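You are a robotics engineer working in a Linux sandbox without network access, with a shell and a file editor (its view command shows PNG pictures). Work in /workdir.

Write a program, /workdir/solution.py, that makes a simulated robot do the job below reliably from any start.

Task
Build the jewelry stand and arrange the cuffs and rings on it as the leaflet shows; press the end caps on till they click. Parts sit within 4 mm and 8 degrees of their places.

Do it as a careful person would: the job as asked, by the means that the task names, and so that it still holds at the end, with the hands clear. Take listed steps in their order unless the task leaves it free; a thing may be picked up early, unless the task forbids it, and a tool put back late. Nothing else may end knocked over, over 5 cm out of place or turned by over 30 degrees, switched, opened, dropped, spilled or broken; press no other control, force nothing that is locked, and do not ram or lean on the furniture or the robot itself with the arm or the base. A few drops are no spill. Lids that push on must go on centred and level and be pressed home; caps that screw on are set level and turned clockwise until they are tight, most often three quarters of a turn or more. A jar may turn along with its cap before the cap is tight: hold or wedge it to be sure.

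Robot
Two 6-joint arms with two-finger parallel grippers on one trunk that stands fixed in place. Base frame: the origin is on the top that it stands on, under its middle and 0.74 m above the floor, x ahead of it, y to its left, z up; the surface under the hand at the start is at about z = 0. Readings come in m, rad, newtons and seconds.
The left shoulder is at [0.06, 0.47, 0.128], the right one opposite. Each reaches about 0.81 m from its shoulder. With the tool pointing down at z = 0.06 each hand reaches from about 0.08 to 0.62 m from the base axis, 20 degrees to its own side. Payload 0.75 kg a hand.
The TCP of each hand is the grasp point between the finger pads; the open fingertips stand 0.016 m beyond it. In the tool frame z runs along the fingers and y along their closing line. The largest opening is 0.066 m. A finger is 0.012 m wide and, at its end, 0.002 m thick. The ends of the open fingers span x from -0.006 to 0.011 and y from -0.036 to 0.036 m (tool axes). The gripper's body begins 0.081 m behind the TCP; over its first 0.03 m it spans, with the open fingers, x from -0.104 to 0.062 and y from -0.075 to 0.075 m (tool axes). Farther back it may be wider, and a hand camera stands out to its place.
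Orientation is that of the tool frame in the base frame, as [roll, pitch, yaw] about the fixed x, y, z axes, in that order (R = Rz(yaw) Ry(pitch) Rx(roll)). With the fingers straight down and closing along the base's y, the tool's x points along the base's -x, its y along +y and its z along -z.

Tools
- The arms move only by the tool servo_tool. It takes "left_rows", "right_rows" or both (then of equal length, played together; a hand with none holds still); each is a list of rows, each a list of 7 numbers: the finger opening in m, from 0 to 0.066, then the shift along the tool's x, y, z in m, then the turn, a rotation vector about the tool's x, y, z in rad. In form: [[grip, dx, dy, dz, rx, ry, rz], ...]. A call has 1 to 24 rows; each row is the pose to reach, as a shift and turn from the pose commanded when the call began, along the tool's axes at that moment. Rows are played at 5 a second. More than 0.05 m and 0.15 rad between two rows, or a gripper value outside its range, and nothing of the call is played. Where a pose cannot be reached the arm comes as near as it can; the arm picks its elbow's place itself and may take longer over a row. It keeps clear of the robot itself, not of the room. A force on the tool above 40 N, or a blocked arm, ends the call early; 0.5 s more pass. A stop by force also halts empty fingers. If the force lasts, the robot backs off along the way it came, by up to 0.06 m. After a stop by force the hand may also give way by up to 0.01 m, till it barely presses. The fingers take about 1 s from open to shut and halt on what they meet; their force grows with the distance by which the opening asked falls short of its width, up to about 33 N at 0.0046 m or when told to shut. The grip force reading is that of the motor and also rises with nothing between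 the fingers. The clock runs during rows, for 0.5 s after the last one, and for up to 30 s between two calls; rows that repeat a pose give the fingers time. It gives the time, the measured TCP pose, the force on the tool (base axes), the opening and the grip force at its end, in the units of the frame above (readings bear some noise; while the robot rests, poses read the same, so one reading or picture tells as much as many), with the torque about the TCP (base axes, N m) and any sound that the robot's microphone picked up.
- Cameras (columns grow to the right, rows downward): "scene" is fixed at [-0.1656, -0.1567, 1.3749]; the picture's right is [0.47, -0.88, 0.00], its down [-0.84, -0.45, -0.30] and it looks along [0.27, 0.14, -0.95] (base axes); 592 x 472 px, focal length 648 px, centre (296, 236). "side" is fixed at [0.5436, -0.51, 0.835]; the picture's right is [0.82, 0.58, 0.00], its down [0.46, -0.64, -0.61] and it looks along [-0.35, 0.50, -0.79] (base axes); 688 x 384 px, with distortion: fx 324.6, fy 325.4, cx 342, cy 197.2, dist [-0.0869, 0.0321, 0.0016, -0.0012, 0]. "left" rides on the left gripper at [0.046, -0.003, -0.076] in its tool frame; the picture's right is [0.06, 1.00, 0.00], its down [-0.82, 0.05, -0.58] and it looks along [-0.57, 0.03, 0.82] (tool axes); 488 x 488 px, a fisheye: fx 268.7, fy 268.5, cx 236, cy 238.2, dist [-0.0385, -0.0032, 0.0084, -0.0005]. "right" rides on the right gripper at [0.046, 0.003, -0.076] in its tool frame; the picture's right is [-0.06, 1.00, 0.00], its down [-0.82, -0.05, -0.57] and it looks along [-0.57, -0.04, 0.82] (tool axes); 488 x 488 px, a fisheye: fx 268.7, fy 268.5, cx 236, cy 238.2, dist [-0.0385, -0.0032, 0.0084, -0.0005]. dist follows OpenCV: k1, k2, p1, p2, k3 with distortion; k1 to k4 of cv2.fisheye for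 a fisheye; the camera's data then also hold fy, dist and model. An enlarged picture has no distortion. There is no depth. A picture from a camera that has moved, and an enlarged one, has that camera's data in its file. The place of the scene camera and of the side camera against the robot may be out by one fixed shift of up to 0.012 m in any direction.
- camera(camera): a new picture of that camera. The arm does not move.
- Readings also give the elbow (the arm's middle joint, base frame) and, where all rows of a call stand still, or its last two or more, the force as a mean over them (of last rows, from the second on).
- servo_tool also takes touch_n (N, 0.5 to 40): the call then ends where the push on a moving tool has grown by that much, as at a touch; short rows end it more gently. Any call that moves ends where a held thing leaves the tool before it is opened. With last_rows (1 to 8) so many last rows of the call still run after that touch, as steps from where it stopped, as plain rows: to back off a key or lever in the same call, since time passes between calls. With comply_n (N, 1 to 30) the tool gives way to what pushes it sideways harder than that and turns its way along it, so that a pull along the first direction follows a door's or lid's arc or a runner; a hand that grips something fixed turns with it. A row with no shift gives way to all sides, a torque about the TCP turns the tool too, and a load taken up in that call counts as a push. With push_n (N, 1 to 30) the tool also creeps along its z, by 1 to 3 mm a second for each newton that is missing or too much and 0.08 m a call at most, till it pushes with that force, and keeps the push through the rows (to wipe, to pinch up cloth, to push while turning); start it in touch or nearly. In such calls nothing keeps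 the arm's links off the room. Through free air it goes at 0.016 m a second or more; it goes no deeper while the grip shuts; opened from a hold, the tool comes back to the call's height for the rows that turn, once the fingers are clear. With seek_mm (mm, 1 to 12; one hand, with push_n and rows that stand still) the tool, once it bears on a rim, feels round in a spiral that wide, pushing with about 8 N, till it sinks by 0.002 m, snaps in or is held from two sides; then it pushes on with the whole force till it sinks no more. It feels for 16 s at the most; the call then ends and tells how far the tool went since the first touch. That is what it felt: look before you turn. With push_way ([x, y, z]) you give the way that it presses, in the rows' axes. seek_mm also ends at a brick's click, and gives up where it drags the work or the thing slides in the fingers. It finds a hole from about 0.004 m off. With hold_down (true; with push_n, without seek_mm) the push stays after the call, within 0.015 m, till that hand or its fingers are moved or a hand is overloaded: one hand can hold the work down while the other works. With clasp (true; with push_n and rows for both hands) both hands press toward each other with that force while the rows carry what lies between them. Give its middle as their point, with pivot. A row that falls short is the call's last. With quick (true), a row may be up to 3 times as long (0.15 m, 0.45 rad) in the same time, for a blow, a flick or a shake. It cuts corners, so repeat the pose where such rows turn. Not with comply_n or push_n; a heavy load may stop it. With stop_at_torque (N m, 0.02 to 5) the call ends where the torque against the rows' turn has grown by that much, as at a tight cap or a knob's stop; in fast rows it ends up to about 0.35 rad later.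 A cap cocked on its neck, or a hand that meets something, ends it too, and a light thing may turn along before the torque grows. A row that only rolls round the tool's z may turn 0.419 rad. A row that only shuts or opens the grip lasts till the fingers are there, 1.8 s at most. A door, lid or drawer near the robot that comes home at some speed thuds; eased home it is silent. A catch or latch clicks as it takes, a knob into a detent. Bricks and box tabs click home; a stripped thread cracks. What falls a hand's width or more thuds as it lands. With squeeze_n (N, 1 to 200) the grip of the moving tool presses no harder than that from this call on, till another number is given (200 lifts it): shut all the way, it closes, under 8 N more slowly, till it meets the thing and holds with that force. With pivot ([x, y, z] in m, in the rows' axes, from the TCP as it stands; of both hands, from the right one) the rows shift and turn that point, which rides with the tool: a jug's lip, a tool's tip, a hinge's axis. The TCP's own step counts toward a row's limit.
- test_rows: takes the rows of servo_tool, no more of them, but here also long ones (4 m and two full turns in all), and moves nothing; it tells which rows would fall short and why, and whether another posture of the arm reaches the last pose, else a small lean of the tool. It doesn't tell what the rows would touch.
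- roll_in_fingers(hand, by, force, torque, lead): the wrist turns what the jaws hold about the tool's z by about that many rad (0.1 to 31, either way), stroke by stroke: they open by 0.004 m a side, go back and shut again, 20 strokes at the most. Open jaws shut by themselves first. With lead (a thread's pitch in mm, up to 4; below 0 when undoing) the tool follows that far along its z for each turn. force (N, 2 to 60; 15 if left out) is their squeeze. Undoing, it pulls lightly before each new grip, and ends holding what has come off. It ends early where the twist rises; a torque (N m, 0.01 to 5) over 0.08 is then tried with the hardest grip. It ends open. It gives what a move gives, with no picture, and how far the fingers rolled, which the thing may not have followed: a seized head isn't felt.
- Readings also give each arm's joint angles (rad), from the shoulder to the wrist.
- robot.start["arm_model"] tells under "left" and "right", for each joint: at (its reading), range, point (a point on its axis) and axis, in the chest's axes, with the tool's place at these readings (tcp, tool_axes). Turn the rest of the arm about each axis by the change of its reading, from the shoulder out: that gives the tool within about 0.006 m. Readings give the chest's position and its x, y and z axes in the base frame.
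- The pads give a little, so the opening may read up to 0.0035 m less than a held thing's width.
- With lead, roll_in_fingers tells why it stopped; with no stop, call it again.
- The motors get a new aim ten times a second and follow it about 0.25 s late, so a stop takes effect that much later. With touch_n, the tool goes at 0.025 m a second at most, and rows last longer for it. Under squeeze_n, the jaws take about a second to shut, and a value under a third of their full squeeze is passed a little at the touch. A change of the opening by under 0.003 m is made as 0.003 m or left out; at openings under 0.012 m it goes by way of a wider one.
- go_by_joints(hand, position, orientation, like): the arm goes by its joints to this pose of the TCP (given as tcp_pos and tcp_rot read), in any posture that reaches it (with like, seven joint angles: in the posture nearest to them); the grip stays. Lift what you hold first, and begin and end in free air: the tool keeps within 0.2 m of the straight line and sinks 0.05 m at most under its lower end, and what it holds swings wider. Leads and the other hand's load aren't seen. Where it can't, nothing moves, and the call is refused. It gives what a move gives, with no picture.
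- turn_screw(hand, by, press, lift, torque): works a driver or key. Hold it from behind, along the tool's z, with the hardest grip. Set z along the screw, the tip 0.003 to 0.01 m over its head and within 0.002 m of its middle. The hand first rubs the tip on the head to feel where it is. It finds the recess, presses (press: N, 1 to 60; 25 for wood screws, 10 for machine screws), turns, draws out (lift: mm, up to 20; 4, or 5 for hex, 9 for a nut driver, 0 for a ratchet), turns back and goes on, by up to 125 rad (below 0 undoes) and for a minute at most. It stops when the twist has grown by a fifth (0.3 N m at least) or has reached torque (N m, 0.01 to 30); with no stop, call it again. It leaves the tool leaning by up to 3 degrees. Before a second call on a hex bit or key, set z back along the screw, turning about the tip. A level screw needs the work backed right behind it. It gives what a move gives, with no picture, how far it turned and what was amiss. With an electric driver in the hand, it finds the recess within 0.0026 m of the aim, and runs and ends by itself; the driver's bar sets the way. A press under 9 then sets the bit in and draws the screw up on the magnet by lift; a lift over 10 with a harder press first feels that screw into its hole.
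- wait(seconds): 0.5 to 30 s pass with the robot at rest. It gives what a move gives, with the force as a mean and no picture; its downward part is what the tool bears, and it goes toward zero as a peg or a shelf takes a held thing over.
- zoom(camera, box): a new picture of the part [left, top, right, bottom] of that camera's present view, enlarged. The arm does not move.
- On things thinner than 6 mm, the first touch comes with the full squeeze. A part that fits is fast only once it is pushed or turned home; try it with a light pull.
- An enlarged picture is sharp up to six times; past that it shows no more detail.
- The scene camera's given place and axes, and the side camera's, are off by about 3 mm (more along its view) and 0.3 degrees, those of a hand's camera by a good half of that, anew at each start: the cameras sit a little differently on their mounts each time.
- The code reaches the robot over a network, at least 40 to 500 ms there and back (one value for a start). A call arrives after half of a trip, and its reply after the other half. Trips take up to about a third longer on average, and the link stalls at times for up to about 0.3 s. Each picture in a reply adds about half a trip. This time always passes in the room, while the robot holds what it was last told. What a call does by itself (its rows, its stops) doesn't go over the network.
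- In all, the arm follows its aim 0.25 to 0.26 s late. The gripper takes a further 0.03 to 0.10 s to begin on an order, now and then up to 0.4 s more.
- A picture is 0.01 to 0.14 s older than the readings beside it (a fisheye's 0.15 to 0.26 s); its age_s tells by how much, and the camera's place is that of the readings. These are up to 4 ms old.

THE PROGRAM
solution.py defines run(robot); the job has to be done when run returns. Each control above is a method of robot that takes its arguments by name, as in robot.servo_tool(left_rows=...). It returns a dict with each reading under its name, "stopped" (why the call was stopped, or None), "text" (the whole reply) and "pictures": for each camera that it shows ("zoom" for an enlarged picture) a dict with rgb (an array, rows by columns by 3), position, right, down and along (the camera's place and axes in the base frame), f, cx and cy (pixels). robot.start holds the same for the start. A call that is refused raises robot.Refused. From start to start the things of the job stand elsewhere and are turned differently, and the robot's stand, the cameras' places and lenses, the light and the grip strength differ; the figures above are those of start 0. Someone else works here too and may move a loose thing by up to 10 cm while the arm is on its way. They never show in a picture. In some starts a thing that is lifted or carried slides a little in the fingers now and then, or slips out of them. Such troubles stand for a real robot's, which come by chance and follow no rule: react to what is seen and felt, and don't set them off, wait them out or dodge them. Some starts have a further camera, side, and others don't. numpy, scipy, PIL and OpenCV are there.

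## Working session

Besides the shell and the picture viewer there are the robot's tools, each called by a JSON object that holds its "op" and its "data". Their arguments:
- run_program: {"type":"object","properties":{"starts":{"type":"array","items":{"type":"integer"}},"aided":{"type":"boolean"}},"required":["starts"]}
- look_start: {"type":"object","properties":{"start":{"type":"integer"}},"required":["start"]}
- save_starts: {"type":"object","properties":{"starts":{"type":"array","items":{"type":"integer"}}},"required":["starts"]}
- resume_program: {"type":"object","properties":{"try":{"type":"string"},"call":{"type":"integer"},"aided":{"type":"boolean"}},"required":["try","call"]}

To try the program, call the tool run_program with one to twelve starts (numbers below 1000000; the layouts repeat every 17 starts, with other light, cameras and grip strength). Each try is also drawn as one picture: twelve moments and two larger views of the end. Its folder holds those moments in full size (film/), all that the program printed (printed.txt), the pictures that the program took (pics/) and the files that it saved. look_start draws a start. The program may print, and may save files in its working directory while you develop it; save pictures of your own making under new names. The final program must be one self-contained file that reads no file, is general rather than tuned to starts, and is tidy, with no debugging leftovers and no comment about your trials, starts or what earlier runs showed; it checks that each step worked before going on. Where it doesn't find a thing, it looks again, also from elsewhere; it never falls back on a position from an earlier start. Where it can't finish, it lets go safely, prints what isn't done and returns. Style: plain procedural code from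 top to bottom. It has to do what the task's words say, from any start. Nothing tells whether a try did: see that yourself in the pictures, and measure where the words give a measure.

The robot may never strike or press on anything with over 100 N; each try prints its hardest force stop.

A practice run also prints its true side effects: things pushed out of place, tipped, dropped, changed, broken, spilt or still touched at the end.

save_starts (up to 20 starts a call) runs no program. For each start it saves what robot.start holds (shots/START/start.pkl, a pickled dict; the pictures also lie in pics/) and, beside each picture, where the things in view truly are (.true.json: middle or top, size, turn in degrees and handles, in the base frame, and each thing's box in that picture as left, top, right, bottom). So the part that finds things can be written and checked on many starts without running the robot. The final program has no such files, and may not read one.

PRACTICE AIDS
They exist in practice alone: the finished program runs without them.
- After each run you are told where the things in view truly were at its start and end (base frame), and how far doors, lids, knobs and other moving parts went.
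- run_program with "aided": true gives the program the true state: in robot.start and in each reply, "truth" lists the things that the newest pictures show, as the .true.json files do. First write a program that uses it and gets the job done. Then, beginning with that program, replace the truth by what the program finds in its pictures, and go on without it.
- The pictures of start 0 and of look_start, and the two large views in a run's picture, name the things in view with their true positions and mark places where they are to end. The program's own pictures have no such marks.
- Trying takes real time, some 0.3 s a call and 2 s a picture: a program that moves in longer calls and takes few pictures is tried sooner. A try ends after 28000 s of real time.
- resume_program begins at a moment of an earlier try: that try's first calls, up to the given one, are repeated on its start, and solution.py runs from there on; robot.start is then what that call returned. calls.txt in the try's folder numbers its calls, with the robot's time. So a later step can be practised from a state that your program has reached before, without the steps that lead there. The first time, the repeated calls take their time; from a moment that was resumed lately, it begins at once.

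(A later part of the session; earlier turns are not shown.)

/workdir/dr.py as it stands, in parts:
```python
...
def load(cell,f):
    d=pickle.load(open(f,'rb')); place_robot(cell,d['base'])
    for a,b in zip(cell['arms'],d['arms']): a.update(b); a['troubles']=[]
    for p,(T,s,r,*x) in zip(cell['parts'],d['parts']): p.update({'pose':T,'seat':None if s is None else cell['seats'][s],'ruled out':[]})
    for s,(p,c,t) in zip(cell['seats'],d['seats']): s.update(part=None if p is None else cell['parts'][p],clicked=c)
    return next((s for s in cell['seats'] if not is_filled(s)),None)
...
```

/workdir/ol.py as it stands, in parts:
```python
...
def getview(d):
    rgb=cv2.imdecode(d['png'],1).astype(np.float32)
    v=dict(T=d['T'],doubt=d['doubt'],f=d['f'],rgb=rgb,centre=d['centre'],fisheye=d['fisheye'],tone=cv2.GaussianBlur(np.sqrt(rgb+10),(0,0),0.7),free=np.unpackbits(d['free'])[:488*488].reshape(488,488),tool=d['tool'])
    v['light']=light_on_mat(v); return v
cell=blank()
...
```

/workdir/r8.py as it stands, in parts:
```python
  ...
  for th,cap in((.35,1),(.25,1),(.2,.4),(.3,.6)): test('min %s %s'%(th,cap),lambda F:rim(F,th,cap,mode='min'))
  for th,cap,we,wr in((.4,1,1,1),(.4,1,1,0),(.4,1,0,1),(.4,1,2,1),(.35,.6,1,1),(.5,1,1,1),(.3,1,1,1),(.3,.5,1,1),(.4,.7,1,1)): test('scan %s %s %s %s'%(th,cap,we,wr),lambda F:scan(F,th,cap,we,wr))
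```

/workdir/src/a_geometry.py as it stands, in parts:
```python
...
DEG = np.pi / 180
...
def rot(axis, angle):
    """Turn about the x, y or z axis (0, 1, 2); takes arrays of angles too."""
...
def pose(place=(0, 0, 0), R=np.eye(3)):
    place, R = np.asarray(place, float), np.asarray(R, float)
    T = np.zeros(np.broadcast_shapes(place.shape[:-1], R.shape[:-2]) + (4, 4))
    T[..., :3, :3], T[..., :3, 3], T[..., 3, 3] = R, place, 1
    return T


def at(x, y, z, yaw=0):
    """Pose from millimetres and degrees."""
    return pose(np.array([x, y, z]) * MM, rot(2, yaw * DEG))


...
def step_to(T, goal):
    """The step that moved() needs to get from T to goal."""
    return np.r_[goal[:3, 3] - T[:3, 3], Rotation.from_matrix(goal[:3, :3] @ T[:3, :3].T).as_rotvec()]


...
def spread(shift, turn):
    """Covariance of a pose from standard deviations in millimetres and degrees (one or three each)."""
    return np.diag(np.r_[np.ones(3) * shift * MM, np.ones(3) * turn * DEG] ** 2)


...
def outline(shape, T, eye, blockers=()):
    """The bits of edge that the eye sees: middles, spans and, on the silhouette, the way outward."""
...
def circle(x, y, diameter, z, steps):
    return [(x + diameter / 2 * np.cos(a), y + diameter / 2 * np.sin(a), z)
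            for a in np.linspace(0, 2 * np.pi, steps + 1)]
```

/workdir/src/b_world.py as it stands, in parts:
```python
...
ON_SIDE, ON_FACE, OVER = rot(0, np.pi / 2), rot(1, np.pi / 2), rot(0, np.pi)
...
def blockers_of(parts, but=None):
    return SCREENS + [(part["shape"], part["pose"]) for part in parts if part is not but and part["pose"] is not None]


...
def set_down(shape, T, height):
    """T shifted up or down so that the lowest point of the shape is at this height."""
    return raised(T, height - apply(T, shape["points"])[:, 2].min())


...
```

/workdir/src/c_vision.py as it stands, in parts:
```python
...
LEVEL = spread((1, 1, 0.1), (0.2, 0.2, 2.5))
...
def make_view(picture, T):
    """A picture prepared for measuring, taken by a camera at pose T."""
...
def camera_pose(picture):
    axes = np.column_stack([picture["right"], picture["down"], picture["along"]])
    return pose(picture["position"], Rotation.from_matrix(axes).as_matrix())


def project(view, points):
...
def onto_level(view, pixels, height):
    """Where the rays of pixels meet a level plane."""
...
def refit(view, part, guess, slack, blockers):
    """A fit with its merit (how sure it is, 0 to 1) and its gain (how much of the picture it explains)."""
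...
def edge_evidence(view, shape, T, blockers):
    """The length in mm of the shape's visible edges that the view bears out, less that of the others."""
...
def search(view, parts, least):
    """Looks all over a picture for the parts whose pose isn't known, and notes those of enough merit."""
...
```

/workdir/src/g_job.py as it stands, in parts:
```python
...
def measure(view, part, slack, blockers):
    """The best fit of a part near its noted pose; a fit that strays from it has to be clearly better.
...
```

```bash
cd /workdir; cat src/f_look.py; sed -n 1,110p src/a_geometry.py; cat ol2.py | head -50
```

```text
# ---------------------------------------------------------------------------------------- looking

def keep_to_work_area(cell, view):
    """Leaves out what a view shows beyond the free part of the table, and the arms."""
    pixels = np.indices(view["free"][::8, ::8].shape).transpose(1, 2, 0)[..., ::-1] * 8 + 4
    places = onto_level(view, pixels, 15 * MM)
    x, y, _ = np.moveaxis(apply(inv(cell["base"]), places), -1, 0)
    inside = (x > -0.06) & (places[..., 0] < 0.23) & (np.abs(y) < 0.58) & (np.hypot(x, y) > 0.05)
    inside &= np.hypot(x - 0.06, np.abs(y) - 0.47) > 0.125
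    inside &= unhidden(places.reshape(-1, 3), view["T"][:3, 3], SCREENS[-1:]).reshape(inside.shape)
    rows, columns = view["free"].shape
    view["free"] &= np.kron(inside, np.ones((8, 8), bool))[:rows, :columns]
    if view["fisheye"] is None:
        for arm in cell["arms"]:
            cover(view, view["free"], links(arm, arm["q"]))
            cover(view, view["free"], apply(true_tool(arm), np.r_[BODY, FINGER]))


def place_robot(cell, base):
    """Notes where the robot stands, and with that all the obstacles that stay where they are."""
    cell["base"] = base
    for arm in cell["arms"]:
        arm["shoulder"] = base @ SHOULDERS[arm["hand"]]
    cell["fixed"] = [solid(0, 0, -100, (900, 900, 100)), *GROUND, (LEAFLET, np.array([12, 215, 175]) * MM), *WALLS]
    cell["fixed"] += [(base @ T, size) for T, size in TRUNK]


def locate_plate(cell):
    """Finds the plate in the scene camera's picture; that gives the places of camera and robot."""
    picture = cell["robot"].camera(camera="scene")["pictures"]["scene"]
    view = make_view(picture, camera_pose(picture))
    maps, points = edge_maps(np.sqrt(view["rgb"] + 10)), FIXTURE["points"][::3]
    trials = []
    for yaw in (0, -4, 4, -8, 8):
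        shifts = lattice((230, 470, 81), (-150, 150, 101), (0, 0, 1))
        T = at(350, 0, 0, yaw)
        bins, _ = edge_bins(view, apply(T, points), FIXTURE["along"][::3] @ T[:3, :3].T)
        pixels = project(view, points @ T[:3, :3].T + shifts[:, None])
        scores = sum(sample(maps[k], pixels[:, bins == k]).sum(1) for k in np.unique(bins))
        trials.append(fit(view, FIXTURE, pose(shifts[scores.argmax()], T[:3, :3]), spread((5, 5, 9), (0.4, 0.4, 2))))
    best = max(trials, key=lambda trial: trial["support"])
    if best["support"] < 0.3:
        raise Setback("the plate isn't in sight")
    T = best["pose"]
    cell["scene"] = inv(T) @ view["T"]
    place_robot(cell, inv(pose(T[:3, 3] * [1, 1, 0], rot(2, np.arctan2(T[1, 0], T[0, 0])))))


def scene_view(cell):
    """A sharp view of the work area from the scene camera."""
    robot = cell["robot"]
    whole = robot.camera(camera="scene")["pictures"]["scene"]
    view = make_view(whole, cell["scene"])
    keep_to_work_area(cell, view)
    box = np.array(cv2.boundingRect(view["free"]), float)
    size = np.array(view["free"].shape[::-1]) * 0.75 * MM / pixel_size(view, np.zeros(3))
    counts = np.ceil((box[2:] - size) / (0.92 * size)).astype(int) + 1
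    zooms = []
    for left in np.linspace(box[0], box[0] + box[2] - size[0], counts[0]):
        for top in np.linspace(box[1], box[1] + box[3] - size[1], counts[1]):
            if view["free"][int(top):int(top + size[1]), int(left):int(left + size[0])].mean() > 0.03:
                corners = [left, top, left + size[0], top + size[1]]
                zooms.append(robot.zoom(camera="scene", box=[float(c) for c in corners])["pictures"]["zoom"])
    view = stitch(whole, zooms, cell["scene"])
    result = fit(view, FIXTURE, np.eye(4), spread((1.5, 1.5, 4), 0.3), blockers_of(cell["parts"]))
    if result["support"] > 0.3:
        cell["scene"] = view["T"] = inv(result["pose"]) @ view["T"]
    keep_to_work_area(cell, view)
    return view


def forget(part):
    part.update(pose=None, seat=None, tint=None)


def rule_out(part):
    """Forgets a part's pose, and notes that a find at this place came to nothing."""
    part["ruled out"].append(part["pose"][:3, 3])
    forget(part)


def survey(cell, least=0.27):
    """Parks the arms, checks each loose part in the scene camera's picture, and looks for the others."""
    for arm in cell["arms"]:
        park(arm)
    view, parts = scene_view(cell), cell["parts"]
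    for part in [part for part in parts if part["pose"] is not None and not part["seat"]]:
        result = refit(view, part, part["pose"], LYING, blockers_of(parts, part))
        if result["support"] + result["weakest"] < 0.7 and result["length"] > 2 * part["shape"]["radius"]:
            forget(part)
    search(view, parts, least)
    cell["surveyed"] = True


def finger_edges(opening):
    return lines([[(x, side * (y + opening / 2 / MM), z) for x, y, z in path]
                  for path in FINGER_EDGES for side in (1, -1)], 2)


def hand_picture(arm):
    note(arm, arm["robot"].wait(seconds=0.5))
    return arm["robot"].camera(camera=arm["hand"])["pictures"][arm["hand"]]


def cover_hand(view, tool, opening):
    """Leaves out what the fingers and the gripper's body hide from the hand's camera."""
    for near, far in zip(FINGER_SLICES[:-1], FINGER_SLICES[1:]):
        for side in (1, -1):
            cover(view, view["free"], apply(tool, (np.r_[near, far] + Y * opening / 2) * [1, side, 1]), 5)
    for y in range(-75, 75, 10):
        cover(view, view["free"], apply(tool, lattice((-22, 24, 2), (y, y + 10, 2), (-81, -69, 2))), 5)


def calibrate_mount(arm):
    """Finds the camera's true place on the hand from the fingers in its picture."""
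    covariance = spread(1.7, 0.25)
    for opening in (WIDE_OPEN, 40 * MM, 18 * MM):
        set_grip(arm, opening)
        picture = hand_picture(arm)
        arm.setdefault("mount", inv(SHOULDERS[arm["hand"]] @ chain(arm["q"])[2]) @ camera_pose(picture))
        result = fit(make_view(picture, arm["mount"]), finger_edges(arm["opening"]), np.eye(4), covariance)
        if result["support"] > 0.5:
            arm["mount"], covariance = inv(result["pose"]) @ arm["mount"], result["covariance"] + spread(0.3, 0.03)
    arm["grip"] = WIDE_OPEN


def landmarks(view, centre, parts, blockers):
    """The visible edges of the fixture and of some parts, as one shape with its origin at centre."""
    eye = view["T"][:3, 3]
    edges = [outline(FIXTURE, np.eye(4), eye, blockers)]
    edges += [outline(part["shape"], part["pose"], eye, [other for other in blockers if other[1] is not part["pose"]])
              for part in parts if in_view(view, part["pose"][None, :3, 3])[0]]
    points, along, _ = (np.concatenate(column) for column in zip(*edges))
    near = norm(points - eye, axis=1) < 0.45
    return dict(points=points[near] - centre, along=along[near])


def look(arm, but=None):
    """Takes a picture with the hand's camera, and learns from the landmarks in it where the hand truly is."""
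    held, parts, picture = arm["held"], arm["cell"]["parts"], hand_picture(arm)
    keep = np.r_[np.ones(18), np.full(6, np.exp(-norm(arm["q"] - arm["last look"]) / 0.5))]
    errors = arm["errors"] * keep
    doubt = arm["doubt"] * np.outer(keep, keep) + ERRORS * (1 - keep ** 2) + 0.03 * ERRORS * (keep < 1)
    tool = true_tool(arm, errors=errors)
    H = np.array([step_to(tool, T) for T in true_tool(arm, errors=errors + 1e-5 * np.eye(24))]).T / 1e-5
    view = make_view(picture, tool @ arm["mount"])
    cover_hand(view, tool, arm["opening"])
    blockers = blockers_of(parts) + ([(held["shape"], tool @ held["in hand"])] if held else [])
    marks = landmarks(view, tool[:3, 3], [p for p in parts if p["pose"] is not None and p is not but], blockers)
    prior = H @ doubt @ H.T
    tries = 4 if np.trace(prior[3:, 3:]) > DEG ** 2 else 1
    result = max((fit(view, marks, pose(tool[:3, 3]), prior) for _ in range(tries)), key=lambda r: r["support"])
    view["located"] = result["support"] > 0.4 and result["length"] > 0.1
    if view["located"]:
        seen = pose(tool[:3, 3]) @ inv(result["pose"]) @ tool
        gain = doubt @ H.T @ inv(prior)
        errors = errors + gain @ step_to(tool, seen)
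        errors[18:] += step_to(true_tool(arm, errors=errors), seen)
        doubt = doubt - gain @ (prior - result["covariance"]) @ gain.T
        tool = seen
    arm.update({"errors": errors, "doubt": (doubt + doubt.T) / 2, "last look": arm["q"]})
    return dict(view, T=tool @ arm["mount"], tool=tool, doubt=carried(H @ doubt @ H.T, -tool[:3, 3]))


def look_along(arm, point, ray, ahead, aside):
    """Looks at a point with a line of sight as near to a ray as the arm allows; None if it can't."""
    postures = vantages(arm, point, ahead, aside)
    if not len(postures):
        return None
    rays = unit(point - (true_tool(arm, postures) @ arm["mount"])[:, :3, 3])
    arm["grip"] = WIDE_OPEN
    travel(arm, postures[(rays @ ray - 0.02 * strain(postures)).argmax()])
    return look(arm)


def close_up(arm, view, point):
    """An enlarged part, round a point, of the view that the hand's camera has now."""
    middle = np.clip(project(view, point), 80, np.array(view["free"].shape[::-1]) - 80)
    reply = arm["robot"].zoom(camera=arm["hand"], box=np.r_[middle - 80, middle + 80].tolist())
    near = dict(make_view(reply["pictures"]["zoom"], view["T"]), doubt=view["doubt"])
    slopes = (np.indices(near["free"].shape).transpose(1, 2, 0)[..., ::-1] - near["centre"]) / near["f"]
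    points = apply(view["T"], np.dstack([slopes, np.ones(near["free"].shape)]))
    near["free"] &= in_view(view, points)
    return near


def calibrate(arm):
    """Looks at the plate from several sides, and at the arm's own side of the table."""
    calibrate_mount(arm)
    side = np.sign(SHOULDERS[arm["hand"]][1, 3])
    located = 0
    for x, y, share in ((-40, 60, 0.5), (-20, 20, 0.1), (-60, 0, 0.9), (-130, 260, 0.5), (-40, 100, 0.3),
                        (0, 60, 0.7)):
        postures = vantages(arm, np.array([x, side * y, 20]) * MM, 0.19)
        if len(postures) and located < 4:
            travel(arm, postures[int(share * len(postures))])
            located += look(arm)["located"]
    park(arm)
    if located < 2:
        raise Setback(f"the {arm['hand']} hand's camera doesn't find the plate")


def hunt(cell, is_found):
    """Looks for missing parts with the hands' cameras, then less strictly from above, till is_found() says so."""
    for arm in cell["arms"]:
        side = np.sign(SHOULDERS[arm["hand"]][1, 3])
        for x, y in ((430, 330), (400, 140), (260, 300), (250, 80), (100, 220), (300, 480)):
            postures = vantages(arm, apply(cell["base"], np.array([x, side * y, 10]) * MM), 0.18)
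            if len(postures) and not is_found():
                arm["grip"] = WIDE_OPEN
                travel(arm, postures[strain(postures).argmin()])
                view = look(arm)
                keep_to_work_area(cell, view)
                search(view, cell["parts"], 0.33)
        park(arm)
    for least in (0.21, 0.15):
        if not is_found():
            survey(cell, least)
"""Builds the jewelry stand of the leaflet and arranges the cuffs and rings on it.

Poses are 4 x 4 matrices in the plate's frame: the origin lies on the table under the middle of the
base plate, x points to the leaflet, y to the left and z up. Lengths are in metres.
"""
import cv2
import numpy as np
from numpy.linalg import inv, norm
from scipy.spatial.distance import cdist
from scipy.spatial.transform import Rotation

MM = 0.001
DEG = np.pi / 180
X, Y, Z = np.eye(3)
DOWN = np.diag([-1.0, 1.0, -1.0])
RANDOM = np.random.default_rng(0)


# ------------------------------------------------------------------------------------------ poses

def rot(axis, angle):
    """Turn about the x, y or z axis (0, 1, 2); takes arrays of angles too."""
    angle = np.asarray(angle, float)
    R = np.zeros(angle.shape + (3, 3))
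    i, j = (axis + 1) % 3, (axis + 2) % 3
    R[..., axis, axis] = 1
    R[..., i, i] = R[..., j, j] = np.cos(angle)
    R[..., j, i] = np.sin(angle)
    R[..., i, j] = -np.sin(angle)
    return R


def pose(place=(0, 0, 0), R=np.eye(3)):
    place, R = np.asarray(place, float), np.asarray(R, float)
    T = np.zeros(np.broadcast_shapes(place.shape[:-1], R.shape[:-2]) + (4, 4))
    T[..., :3, :3], T[..., :3, 3], T[..., 3, 3] = R, place, 1
    return T


def at(x, y, z, yaw=0):
    """Pose from millimetres and degrees."""
    return pose(np.array([x, y, z]) * MM, rot(2, yaw * DEG))


def apply(T, points):
    return points @ np.swapaxes(T[..., :3, :3], -1, -2) + (T[..., None, :3, 3] if T.ndim > 2 else T[:3, 3])


def moved(T, step):
    """T shifted by step[:3] and turned about its own origin by the rotation vector step[3:]."""
    step = np.asarray(step, float)
    return pose(T[..., :3, 3] + step[..., :3], Rotation.from_rotvec(step[..., 3:]).as_matrix() @ T[..., :3, :3])


def step_to(T, goal):
    """The step that moved() needs to get from T to goal."""
    return np.r_[goal[:3, 3] - T[:3, 3], Rotation.from_matrix(goal[:3, :3] @ T[:3, :3].T).as_rotvec()]


def raised(T, height):
    return pose(np.multiply.outer(height, Z)) @ T


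def rolled(T, angle):
    """T turned about the y direction, along which the bar lies."""
    return moved(T, np.r_[0, 0, 0, angle * Y])


def unit(v):
    return v / (norm(v, axis=-1, keepdims=True) + 1e-15)


def dot(a, b):
    return (a * b).sum(-1)


def spread(shift, turn):
    """Covariance of a pose from standard deviations in millimetres and degrees (one or three each)."""
    return np.diag(np.r_[np.ones(3) * shift * MM, np.ones(3) * turn * DEG] ** 2)


def carried(covariance, offset):
    """The covariance of a rigid body's pose, taken at a point that lies at an offset."""
    lever = np.eye(6)
    lever[:3, 3:] = np.cross(offset, np.eye(3))
    return lever @ covariance @ lever.T


# ----------------------------------------------------------------------------------------- shapes

def loft(rings, closed=False, pitch=2.5):
    """Solid through a series of vertex rings (mm), with points along its edges and on its faces."""
    V = np.array(list(rings) + ([rings[0]] if closed else []), float) * MM
    quads = np.stack([V[:-1], np.roll(V[:-1], -1, 1), np.roll(V[1:], -1, 1), V[1:]], 2).reshape(-1, 4, 3)
    if not closed:
        quads = np.concatenate([quads, V[:1, ::-1], V[-1:]])
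    area = np.cross(quads[:, 2] - quads[:, 0], quads[:, 3] - quads[:, 1])
    quads, area = quads[norm(area, axis=1) > 1e-10], area[norm(area, axis=1) > 1e-10]
    if dot(area, quads[:, 0]).sum() < 0:
        quads, area = quads[:, ::-1], -area
    normals = unit(area)
    owners = {}
    for face, corners in enumerate(np.rint(quads * 1e7).astype(int).tolist()):
        for k in range(4):
            owners[tuple(corners[k - 1]), tuple(corners[k])] = face, k
    edges = []
    for (a, b), (face, k) in owners.items():
        if a < b and (b, a) in owners and normals[face] @ normals[owners[b, a][0]] < 0.9999:
            start, run = quads[face, k - 1], quads[face, k] - quads[face, k - 1]
            count = max(1, round(norm(run) / (pitch * MM)))
from ol import *
import dr
for r in sorted(sum((glob.glob('runs/'+a+'*') for a in sys.argv[1:]),[])):
    L=open(r+'/log.txt',errors='ignore').read().split('\n')
    for i,l in enumerate(L):
        m=re.match(r'\d+\s+sight (\d+) (\w+ \w+) ([\d.]+)/([\d.]+)',l)
        if not m or any('PUT' in x and 'seated' in x for x in L[i+1:i+2]): continue
        if float(m[4])>0.58: continue
        try: d=pickle.load(open(r+'/ov/%03d.pkl'%int(m[1]),'rb'))
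        except Exception: continue
        for p,(n,T) in zip(cell['parts'],d['parts']): p['pose']=T; p['seat']=None; p['ruled out']=[]
        P=[p for p in cell['parts'] if p['name']==m[2] and p['pose'] is not None]
        if not P: continue
        p=min(P,key=lambda p:norm(p['pose'][:3,3]-d['tool'][:3,3])); T=p['pose']
        if T[2,3]>0.08: continue
        v=getview(d); dr.look=lambda *a:v; t=time.time()
        try: sight(dict(cell=cell),p); print('ok %.1f'%(time.time()-t),m[2],flush=True)
        except Setback as e: print(r[5:],m[1],e,m[3],m[4],*([] if p['pose'] is None else [(step_to(T,nearest_alike(p,p['pose'],T))*np.r_[[1e3]*3,[57.3]*3]).round(),'tilt %.0f'%np.degrees(np.arccos(p['pose'][2,2]))]),l[l.find('err'):] if 'tilt' in l else '-',flush=True)
```

```bash
cd /workdir; cat ol.py; cat dr.py | head -20; sed -n 110,190p src/a_geometry.py; grep -n "class Setback" -A12 src/*.py | head -30; python3 - <<'E'
import glob,re
n=0
for f in sorted(glob.glob('runs/*/log.txt')):
    k=0
    for l in open(f,errors='ignore'):
        m=re.search(r'sight (\d+) (\w+ cuff) .*\]\[ *([-\d.]+) +([-\d.]+) +([-\d.]+)\]',l)
        if m and abs(float(m[4]))>60: k+=1
    if k: print(f,k,len(glob.glob(f[:-7]+'ov/*.pkl')))
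E
```

```text
from dr import *
import dr,re
def getview(d):
    rgb=cv2.imdecode(d['png'],1).astype(np.float32)
    v=dict(T=d['T'],doubt=d['doubt'],f=d['f'],rgb=rgb,centre=d['centre'],fisheye=d['fisheye'],tone=cv2.GaussianBlur(np.sqrt(rgb+10),(0,0),0.7),free=np.unpackbits(d['free'])[:488*488].reshape(488,488),tool=d['tool'])
    v['light']=light_on_mat(v); return v
cell=blank()
if __name__=='__main__':
  for r in sorted(sum((glob.glob('runs/'+a+'*') for a in sys.argv[1:]),[])):
    L=open(r+'/log.txt',errors='ignore').read().split('\n')
    for i,l in enumerate(L):
        m=re.match(r'\d+\s+sight (\d+) (\w+ \w+) ([\d.]+)/([\d.]+)',l)
        if not m or any('PUT' in x and 'seated' in x for x in L[i+1:i+2]): continue
        if float(m[4])>0.56 and '037' not in r or 'bar' in m[2]: continue
        try: d=pickle.load(open(r+'/ov/%03d.pkl'%int(m[1]),'rb'))
        except Exception: continue
        for p,(n,T) in zip(cell['parts'],d['parts']): p['pose']=T; p['seat']=None
        P=[p for p in cell['parts'] if p['name']==m[2] and p['pose'] is not None]
        if not P: continue
        p=min(P,key=lambda p:norm(p['pose'][:3,3]-d['tool'][:3,3]))
        if ground_height(p['pose'][:3,3])>0.02: continue
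        v=getview(d); B=blockers_of(cell['parts'],p); a=measure(v,p,LEVEL,B); t=time.time()
        alt=[x for _,T in sweep(v,p,p['pose'][:3,3],8*MM) for x in fits_lying(v,p,T,B)]
        alt=[x for x in alt if abs(x['pose'][2,:3]@nearest_alike(p,a['pose'],x['pose'])[2,:3])<0.9]
        b=max(alt,key=lambda x:x['support']+x['weakest']) if alt else None
        if b: print(r[5:],m[1],m[2],'%.2f/%.2f g%.3f'%(a['support'],a['weakest'],a['gain']),'alt %.2f/%.2f g%.3f'%(b['support'],b['weakest'],b['gain']),'tilt %.0f'%np.degrees(np.arccos(b['pose'][2,2])),l[l.find('tilt'):] if 'tilt' in l else '-','d %+.2f'%(b['support']-a['support']),flush=True)
import sys,pickle,glob,time,os,warnings
import numpy as np
warnings.simplefilter('ignore')
src=''.join(open(f'src/{p}.py').read() for p in 'a_geometry b_world c_vision d_arm e_plan f_look g_job'.split())
exec(src)
def blank():
    cell=dict(robot=None,arms=[dict(hand=h,held=None) for h in SHOULDERS],parts=[],seats=[],surveyed=True)
    class R: start=None
    global note; n=note; note=lambda arm,r:arm.update(q=np.zeros(6))
    c=set_up(R); note=n; return c
def load(cell,f):
    d=pickle.load(open(f,'rb')); place_robot(cell,d['base'])
    for a,b in zip(cell['arms'],d['arms']): a.update(b); a['troubles']=[]
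    for p,(T,s,r,*x) in zip(cell['parts'],d['parts']): p.update({'pose':T,'seat':None if s is None else cell['seats'][s],'ruled out':[]})
    for s,(p,c,t) in zip(cell['seats'],d['seats']): s.update(part=None if p is None else cell['parts'][p],clicked=c)
    return next((s for s in cell['seats'] if not is_filled(s)),None)
def case(cell,kind,rng,files):
    while True:
        seat=load(cell,files[rng.integers(len(files))])
        if seat and kind in seat['name'].split() and loose_parts(cell,seat['name']): break
            count = max(1, round(norm(run) / (pitch * MM)))
            edges += [(start + run * (i + 0.5) / count, run / count, normals[face], normals[owners[b, a][0]])
                      for i in range(count)]
    points, along, left, right = np.swapaxes(edges, 0, 1)
    sides = np.cross(normals[:, None], np.roll(quads, -1, 1) - quads)
    planes = np.concatenate([normals[:, None], sides], 1)
    faces = RANDOM.choice(len(quads), 160, p=norm(area, axis=1) / norm(area, axis=1).sum())
    skin = (RANDOM.dirichlet(np.ones(4), 160)[..., None] * quads[faces]).sum(1)
    return dict(points=points, along=along, left=left, right=right, sharp=dot(left, right) < 0.85,
                planes=planes, offsets=dot(planes, quads[:, [0, 0, 1, 2, 3]]),
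                skin=skin, skin_normals=normals[faces], radius=norm(V, axis=2).max())


def lathe(profile, axis=2, start=0, end=360, steps=36):
    """Solid of revolution from (radius, height) pairs in mm."""
    order = [0, 1, 2] if axis == 2 else [2, 0, 1]
    angles = np.linspace(start, end, steps + 1) * DEG
    rings = [[np.array([r * np.cos(a), r * np.sin(a), h])[order] for r, h in profile] for a in angles]
    return loft(rings[:-1], True) if end - start == 360 else loft(rings)


def stack(levels):
    """Solid from rectangles (half length x, half length y, height) in mm."""
    return loft([[(x, y, z), (-x, y, z), (-x, -y, z), (x, -y, z)] for x, y, z in levels])


def fork(levels):
    """U-shaped solid from (half thickness, outer y, outer z, inner y, inner z) down one prong, in mm."""
    return loft([[(t, s * y, z), (-t, s * y, z), (-t, s * v, w), (t, s * v, w)]
                 for s, prong in ((1, levels), (-1, levels[::-1])) for t, y, z, v, w in prong])


def hidden(shape, T, points, eye):
    """Which points the shape at pose T hides from the eye."""
    rays, origin = (points - eye) @ T[:3, :3], (eye - T[:3, 3]) @ T[:3, :3]
    near = np.flatnonzero(origin @ origin - (unit(rays) @ origin) ** 2 < shape["radius"] ** 2)
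    result = np.zeros(len(points), bool)
    if not len(near):
        return result
    heights = shape["planes"] @ origin - shape["offsets"]
    facing = heights[:, 0] > 0
    rates = shape["planes"][facing] @ rays[near].T
    reach = heights[facing, :1] / np.maximum(-rates[:, 0], 1e-12)
    inside = (heights[facing, 1:, None] + reach[:, None] * rates[:, 1:] >= 0).all(1)
    result[near] = (inside & (reach < 1 - 0.5 * MM / norm(rays[near], axis=1))).any(0)
    return result


def unhidden(points, eye, blockers):
    seen = np.ones(len(points), bool)
    for shape, T in blockers:
        seen &= ~hidden(shape, T, points, eye)
    return seen


def outline(shape, T, eye, blockers=()):
    """The bits of edge that the eye sees: middles, spans and, on the silhouette, the way outward."""
    pick, outward = np.arange(len(shape["points"])), 0 * shape["points"]
    if "planes" in shape:
        rays = (eye - T[:3, 3]) @ T[:3, :3] - shape["points"]
        left, right = dot(rays, shape["left"]) > 0, dot(rays, shape["right"]) > 0
        pick, outward = pick[(left != right) | left & shape["sharp"]], shape["left"] + shape["right"]
        outward[left == right] = 0
        blockers = [(shape, T), *blockers]
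    pick = pick[unhidden(apply(T, shape["points"][pick]), eye, blockers)]
    return apply(T, shape["points"][pick]), shape["along"][pick] @ T[:3, :3].T, outward[pick] @ T[:3, :3].T


def lines(paths, pitch):
    """Edges that lie on no modelled solid, from paths of corners in mm."""
    edges = []
    for path in paths:
        for a, b in zip(np.array(path[:-1], float), np.array(path[1:], float)):
            count = max(1, round(norm(b - a) / pitch))
            edges += [(a + (b - a) * (i + 0.5) / count, (b - a) / count) for i in range(count)]
    points, along = np.swapaxes(edges, 0, 1) * MM
    return dict(points=points, along=along)


def lattice(xs, ys, zs):
    """Points in mm on a grid; each axis is given as (first, last, count)."""
src/d_arm.py:5:class Setback(Exception):
src/d_arm.py-6-    """A step went wrong in a way that calls for a new look and a new try."""
src/d_arm.py-7-
src/d_arm.py-8-
src/d_arm.py-9-class Surprise(Setback):
src/d_arm.py-10-    """A close look has shown that a part lies otherwise than was thought; that calls only for a new plan."""
src/d_arm.py-11-
src/d_arm.py-12-
src/d_arm.py-13-SHOULDERS = dict(left=at(60, 470, 128), right=at(60, -470, 128))
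src/d_arm.py-14-TRUNK = [solid(0, 0, 15, (50, 15)), solid(-40, 0, 300, (28, 300), rot(1, -8 * DEG)),
src/d_arm.py-15-         solid(60, 470, 90, (60, 90)), solid(60, -470, 90, (60, 90))]
src/d_arm.py-16-# The room round its own foot that an arm refuses to enter, in the shoulder's frame.
src/d_arm.py-17-FOOT = solid(0, 0, -128, (124, 92))
runs/021_start1029/log.txt 2 134
runs/029_start1045/log.txt 2 159
runs/030_start1063/log.txt 8 220
runs/030_start1064/log.txt 3 186
runs/031_start1062/log.txt 5 154
runs/031_start1073/log.txt 2 180
runs/032_start1080/log.txt 5 148
runs/034_start1097/log.txt 7 156
runs/036_start1107/log.txt 2 146
```

```bash
cd /workdir; cat runs/040_start2056/pics/568_left.json | head -c 900; echo; cat > ro.py <<'E'
from ol import *
import json
from PIL import Image
def profile(v,p,T,B,angles):
    return np.array([edge_evidence(v,p['shape'],T@pose(R=rot(0,a*DEG)),B) for a in angles])
A=np.arange(-180,180,3)
def show(tag,v,p,T,B,extra=''):
    t=time.time(); e=profile(v,p,T,B,A); k=e.argmax(); far=np.abs((A-A[k]+180)%360-180)
    print(tag,'best %+d'%A[k],'e %.0f'%e[k],'at0 %+.0f'%(e[60]-e[k]),'>8: %+.0f'%(e[far>8].max()-e[k]),'>20: %+.0f'%(e[far>20].max()-e[k]),'%.1fs'%(time.time()-t),extra,flush=True)
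    return A[k]
if __name__=='__main__':
  for r in '021_start1029 029_start1045 030_start1063 030_start1064 031_start1062 031_start1073 032_start1080 034_start1097 036_start1107'.split():
    r='runs/'+r
    for l in open(r+'/log.txt',errors='ignore'):
        m=re.search(r'sight (\d+) (\w+ cuff) .*\]\[ *([-\d.]+) +([-\d.]+) +([-\d.]+)\]',l)
        if not m or abs(float(m[4]))<60: continue
        try: d=pickle.load(open(r+'/ov/%03d.pkl'%int(m[1]),'rb'))
        except Exception: continue
        for p,(n,T) in zip(cell['parts'],d['parts']): p['pose']=T; p['seat']=None
        p=[p for p in cell['parts'] if p['name']==m[2]][0]
        v=getview(d); B=blockers_of(cell['parts'],p); a=measure(v,p,LEVEL,B)
        ex='%.2f/%.2f'%(a['support'],a['weakest'])
        if d['truth'] and d['O'] is not None:
            th=d['truth']['things'] if isinstance(d['truth'],dict) else d['truth']
            th=[t for t in th if t['name']==m[2]]
            if th:
                u=(np.array(th[0]['centre'])-d['O']-a['pose'][:3,3])@a['pose'][:3,:3]
                ex+=' truth~%+.0f'%np.degrees(np.arctan2(-u[1],u[2]))
        show('%s %s %s'%(r[5:],m[1],m[2]),v,p,a['pose'],B,ex)
E
python3 ro.py
```

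```text
{"position": [0.311, 0.0621, 0.0995], "right": [0.7139, -0.7003, 0.004], "down": [-0.168, -0.1657, 0.9718], "along": [-0.6798, -0.6944, -0.2359], "f": 268.7, "cx": 236.0, "cy": 238.2, "fy": 268.5, "dist": [-0.0385, -0.0032, 0.0084, -0.0005], "model": "fisheye", "age_s": 0.196}
021_start1029 436 silver cuff best +0 e 40 at0 +0 >8: -17 >20: -17 0.1s 0.42/0.39 truth~+15
021_start1029 441 silver cuff best +0 e 52 at0 +0 >8: -22 >20: -27 0.1s 0.45/0.37 truth~+41
029_start1045 677 teal cuff best +0 e 272 at0 +0 >8: -36 >20: -56 0.1s 0.82/0.78 truth~+4
029_start1045 680 teal cuff best +0 e 269 at0 +0 >8: -40 >20: -64 0.1s 0.81/0.79 truth~+3
030_start1063 471 gold cuff best +0 e 217 at0 +0 >8: -25 >20: -48 0.1s 0.72/0.66 truth~+4
030_start1063 477 gold cuff best +0 e 235 at0 +0 >8: -49 >20: -74 0.2s 0.76/0.75 truth~-0
030_start1063 482 gold cuff best +0 e 239 at0 +0 >8: -56 >20: -64 0.2s 0.77/0.73 truth~-1
030_start1063 519 silver cuff best -3 e 149 at0 -3 >8: -16 >20: -19 0.1s 0.51/0.43 truth~+3
030_start1063 522 silver cuff best +0 e 165 at0 +0 >8: -30 >20: -40 0.1s 0.58/0.52 truth~+2
030_start1063 543 silver cuff best +0 e 229 at0 +0 >8: -21 >20: -43 0.2s 0.69/0.67 truth~-7
030_start1063 546 silver cuff best +0 e 117 at0 +0 >8: -32 >20: -32 0.2s 0.59/0.55 truth~-14
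030_start1063 551 silver cuff best +0 e 94 at0 +0 >8: -37 >20: -56 0.2s 0.55/0.49 truth~-7
030_start1064 693 teal cuff best +0 e 231 at0 +0 >8: -22 >20: -47 0.1s 0.74/0.70 truth~+4
030_start1064 697 teal cuff best +0 e 255 at0 +0 >8: -51 >20: -69 0.2s 0.78/0.74 truth~+1
030_start1064 700 teal cuff best +0 e 247 at0 +0 >8: -56 >20: -74 0.2s 0.78/0.74 truth~-2
031_start1062 376 gold cuff best +0 e 266 at0 +0 >8: -15 >20: -57 0.1s 0.79/0.73 truth~+23
031_start1062 379 gold cuff best +0 e 249 at0 +0 >8: -22 >20: -59 0.2s 0.74/0.71 truth~+25
031_start1062 405 gold cuff best +0 e 297 at0 +0 >8: -22 >20: -55 0.1s 0.84/0.80 truth~-2
031_start1062 411 gold cuff best +0 e 198 at0 +0 >8: -48 >20: -70 0.1s 0.71/0.68 truth~-8
031_start1062 414 gold cuff best +0 e 217 at0 +0 >8: -50 >20: -73 0.1s 0.72/0.69 truth~-6
031_start1073 585 black cuff best +0 e 184 at0 +0 >8: -43 >20: -58 0.1s 0.66/0.59 truth~+2
031_start1073 588 black cuff best +0 e 181 at0 +0 >8: -53 >20: -58 0.2s 0.66/0.57 truth~+1
032_start1080 389 silver cuff best +0 e 146 at0 +0 >8: -18 >20: -25 0.1s 0.55/0.49 truth~+1
032_start1080 392 silver cuff best +0 e 193 at0 +0 >8: -27 >20: -35 0.1s 0.60/0.58 truth~-8
032_start1080 414 silver cuff best +0 e 261 at0 +0 >8: -23 >20: -48 0.1s 0.71/0.67 truth~-6
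032_start1080 417 silver cuff best +0 e 179 at0 +0 >8: -38 >20: -38 0.2s 0.67/0.62 truth~-10
032_start1080 422 silver cuff best +0 e 139 at0 +0 >8: -42 >20: -45 0.2s 0.61/0.59 truth~-9
034_start1097 393 silver cuff best +0 e 141 at0 +0 >8: -15 >20: -16 0.1s 0.55/0.48 truth~+6
034_start1097 399 silver cuff best +0 e 140 at0 +0 >8: -31 >20: -36 0.1s 0.54/0.42 truth~+4
034_start1097 444 silver cuff best +0 e 182 at0 +0 >8: -12 >20: -15 0.1s 0.59/0.53 truth~-0
034_start1097 447 silver cuff best +0 e 183 at0 +0 >8: -33 >20: -35 0.1s 0.61/0.55 truth~-1
034_start1097 474 silver cuff best +0 e 243 at0 +0 >8: -43 >20: -57 0.2s 0.72/0.67 truth~-5
034_start1097 480 silver cuff best +0 e 113 at0 +0 >8: -39 >20: -39 0.2s 0.58/0.53 truth~-8
034_start1097 483 silver cuff best +0 e 115 at0 +0 >8: -41 >20: -44 0.2s 0.57/0.53 truth~-9
036_start1107 545 teal cuff best +0 e 257 at0 +0 >8: -49 >20: -69 0.2s 0.79/0.75 truth~+9
036_start1107 551 teal cuff best +0 e 243 at0 +0 >8: -51 >20: -73 0.2s 0.77/0.73 truth~+8
```

```bash
cd /workdir; cat > ro2.py <<'E'
from ro import *
p=[p for p in cell['parts'] if p['name']=='silver cuff'][0]
ims=[]
for n,px in (('530_right',(178,72)),('533_right',(182,102)),('562_right',(186,160)),('568_left',(188,100)),('573_left',(186,124))):
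    d='runs/040_start2056/pics/'+n
    pic=json.load(open(d+'.json')); pic['rgb']=np.array(Image.open(d+'.png').convert('RGB'))
    T=at(-375,40,0)@camera_pose(pic); v=make_view(pic,T); v['doubt']=spread(2,1.5)
    c=onto_level(v,np.array(px)*488/380,0.022)
    best=None
    for h in range(0,360,30):
        G=set_down(p['shape'],pose(c,rot(2,h*DEG)@ON_FACE),0.009)
        r=refit(v,p,G,spread((8,8,6),(4,4,8)),[]); r=refit(v,p,r['pose'],spread((2,2,2),(2,2,4)),[])
        if best is None or r['support']>best['support']: best=r
    T=best['pose']; a=show(n,v,p,T,[],'%.2f'%best['support']); T=T@pose(R=rot(0,a*DEG))
    v['doubt']=spread(.2,.02)
    for off in (-30,-20,-12,12,20,30):
        r=refit(v,p,T@pose(R=rot(0,off*DEG)),LEVEL,[])
        left=step_to(T,r['pose'])[3:]@T[:3,0]/DEG
        show('    from %+d fit leaves %+.0f (%.2f/%.2f)'%(off,left,r['support'],r['weakest']),v,p,r['pose'],[])
    im=cv2.resize(pic['rgb'],None,fx=3,fy=3,interpolation=cv2.INTER_CUBIC)
    for u in project(v,outline(p['shape'],T,v['T'][:3,3])[0])*3+1: cv2.circle(im,tuple(np.rint(u).astype(int).tolist()),1,(0,255,0),-1)
    x,y=np.clip(project(v,T[:3,3])*3,260,1200).astype(int); ims.append(im[y-260:y+260,x-260:x+260])
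ims.append(ims[0]*0)
Image.fromarray(np.vstack([np.hstack(ims[:3]),np.hstack(ims[3:])])).save('/tmp/m4.png')
E
python3 ro2.py
```

```text
530_right best +15 e -59 at0 -5 >8: -0 >20: -0 0.1s 0.32
    from -30 fit leaves -30 (0.31/0.13) best +36 e -60 at0 -7 >8: -1 >20: -3 0.1s 
    from -20 fit leaves -20 (0.31/0.13) best +27 e -58 at0 -3 >8: -2 >20: -3 0.1s 
    from -12 fit leaves -12 (0.32/0.12) best +27 e -60 at0 -5 >8: -0 >20: -2 0.1s 
    from +12 fit leaves +12 (0.33/0.12) best +0 e -58 at0 +0 >8: -2 >20: -2 0.1s 
    from +20 fit leaves +20 (0.32/0.12) best -15 e -59 at0 -3 >8: -2 >20: -2 0.1s 
    from +30 fit leaves +31 (0.30/0.14) best -30 e -58 at0 -6 >8: -0 >20: -1 0.1s 
533_right best +84 e -4 at0 -22 >8: -0 >20: -0 0.1s 0.37
    from -30 fit leaves -29 (0.42/0.16) best +18 e -5 at0 -4 >8: -0 >20: -0 0.1s 
    from -20 fit leaves -21 (0.41/0.16) best +135 e -4 at0 -4 >8: -0 >20: -0 0.1s 
    from -12 fit leaves -12 (0.40/0.21) best +3 e -3 at0 -6 >8: -1 >20: -1 0.1s 
    from +12 fit leaves +12 (0.42/0.20) best +93 e -3 at0 -1 >8: -0 >20: -0 0.1s 
    from +20 fit leaves +20 (0.42/0.20) best -27 e -3 at0 -0 >8: -0 >20: -0 0.1s 
    from +30 fit leaves +30 (0.39/0.19) best -36 e -3 at0 -8 >8: -0 >20: -0 0.1s 
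562_right best +12 e 236 at0 -34 >8: -30 >20: -53 0.1s 0.73
    from -30 fit leaves -29 (0.68/0.54) best +27 e 235 at0 -77 >8: -30 >20: -49 0.1s 
    from -20 fit leaves -20 (0.71/0.61) best +18 e 236 at0 -51 >8: -32 >20: -51 0.1s 
    from -12 fit leaves -12 (0.73/0.66) best +12 e 236 at0 -34 >8: -30 >20: -53 0.1s 
    from +12 fit leaves +10 (0.72/0.65) best -12 e 237 at0 -35 >8: -31 >20: -51 0.1s 
    from +20 fit leaves +20 (0.70/0.60) best -21 e 238 at0 -53 >8: -31 >20: -53 0.1s 
    from +30 fit leaves +27 (0.68/0.56) best -27 e 234 at0 -65 >8: -29 >20: -51 0.1s 
568_left best +15 e 186 at0 -50 >8: -31 >20: -57 0.1s 0.63
    from -30 fit leaves -29 (0.60/0.47) best +30 e 188 at0 -63 >8: -35 >20: -58 0.1s 
    from -20 fit leaves -22 (0.61/0.49) best +24 e 186 at0 -56 >8: -34 >20: -54 0.1s 
    from -12 fit leaves -14 (0.62/0.51) best +15 e 188 at0 -52 >8: -35 >20: -59 0.1s 
    from +12 fit leaves +14 (0.63/0.54) best -15 e 184 at0 -35 >8: -29 >20: -55 0.1s 
    from +20 fit leaves +21 (0.61/0.53) best -21 e 185 at0 -60 >8: -30 >20: -57 0.1s 
    from +30 fit leaves +28 (0.60/0.51) best -27 e 188 at0 -80 >8: -34 >20: -59 0.1s 
573_left best +0 e 156 at0 +0 >8: -36 >20: -40 0.1s 0.64
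    from -30 fit leaves -30 (0.57/0.43) best +30 e 155 at0 -40 >8: -36 >20: -36 0.1s 
    from -20 fit leaves -23 (0.56/0.43) best +24 e 156 at0 -43 >8: -32 >20: -38 0.1s 
    from -12 fit leaves -13 (0.56/0.41) best +12 e 156 at0 -43 >8: -37 >20: -39 0.1s 
    from +12 fit leaves +15 (0.56/0.44) best -15 e 156 at0 -55 >8: -33 >20: -39 0.1s 
    from +20 fit leaves +21 (0.54/0.42) best -21 e 156 at0 -66 >8: -38 >20: -41 0.1s 
    from +30 fit leaves +31 (0.53/0.38) best -30 e 156 at0 -72 >8: -33 >20: -38 0.1s 
```

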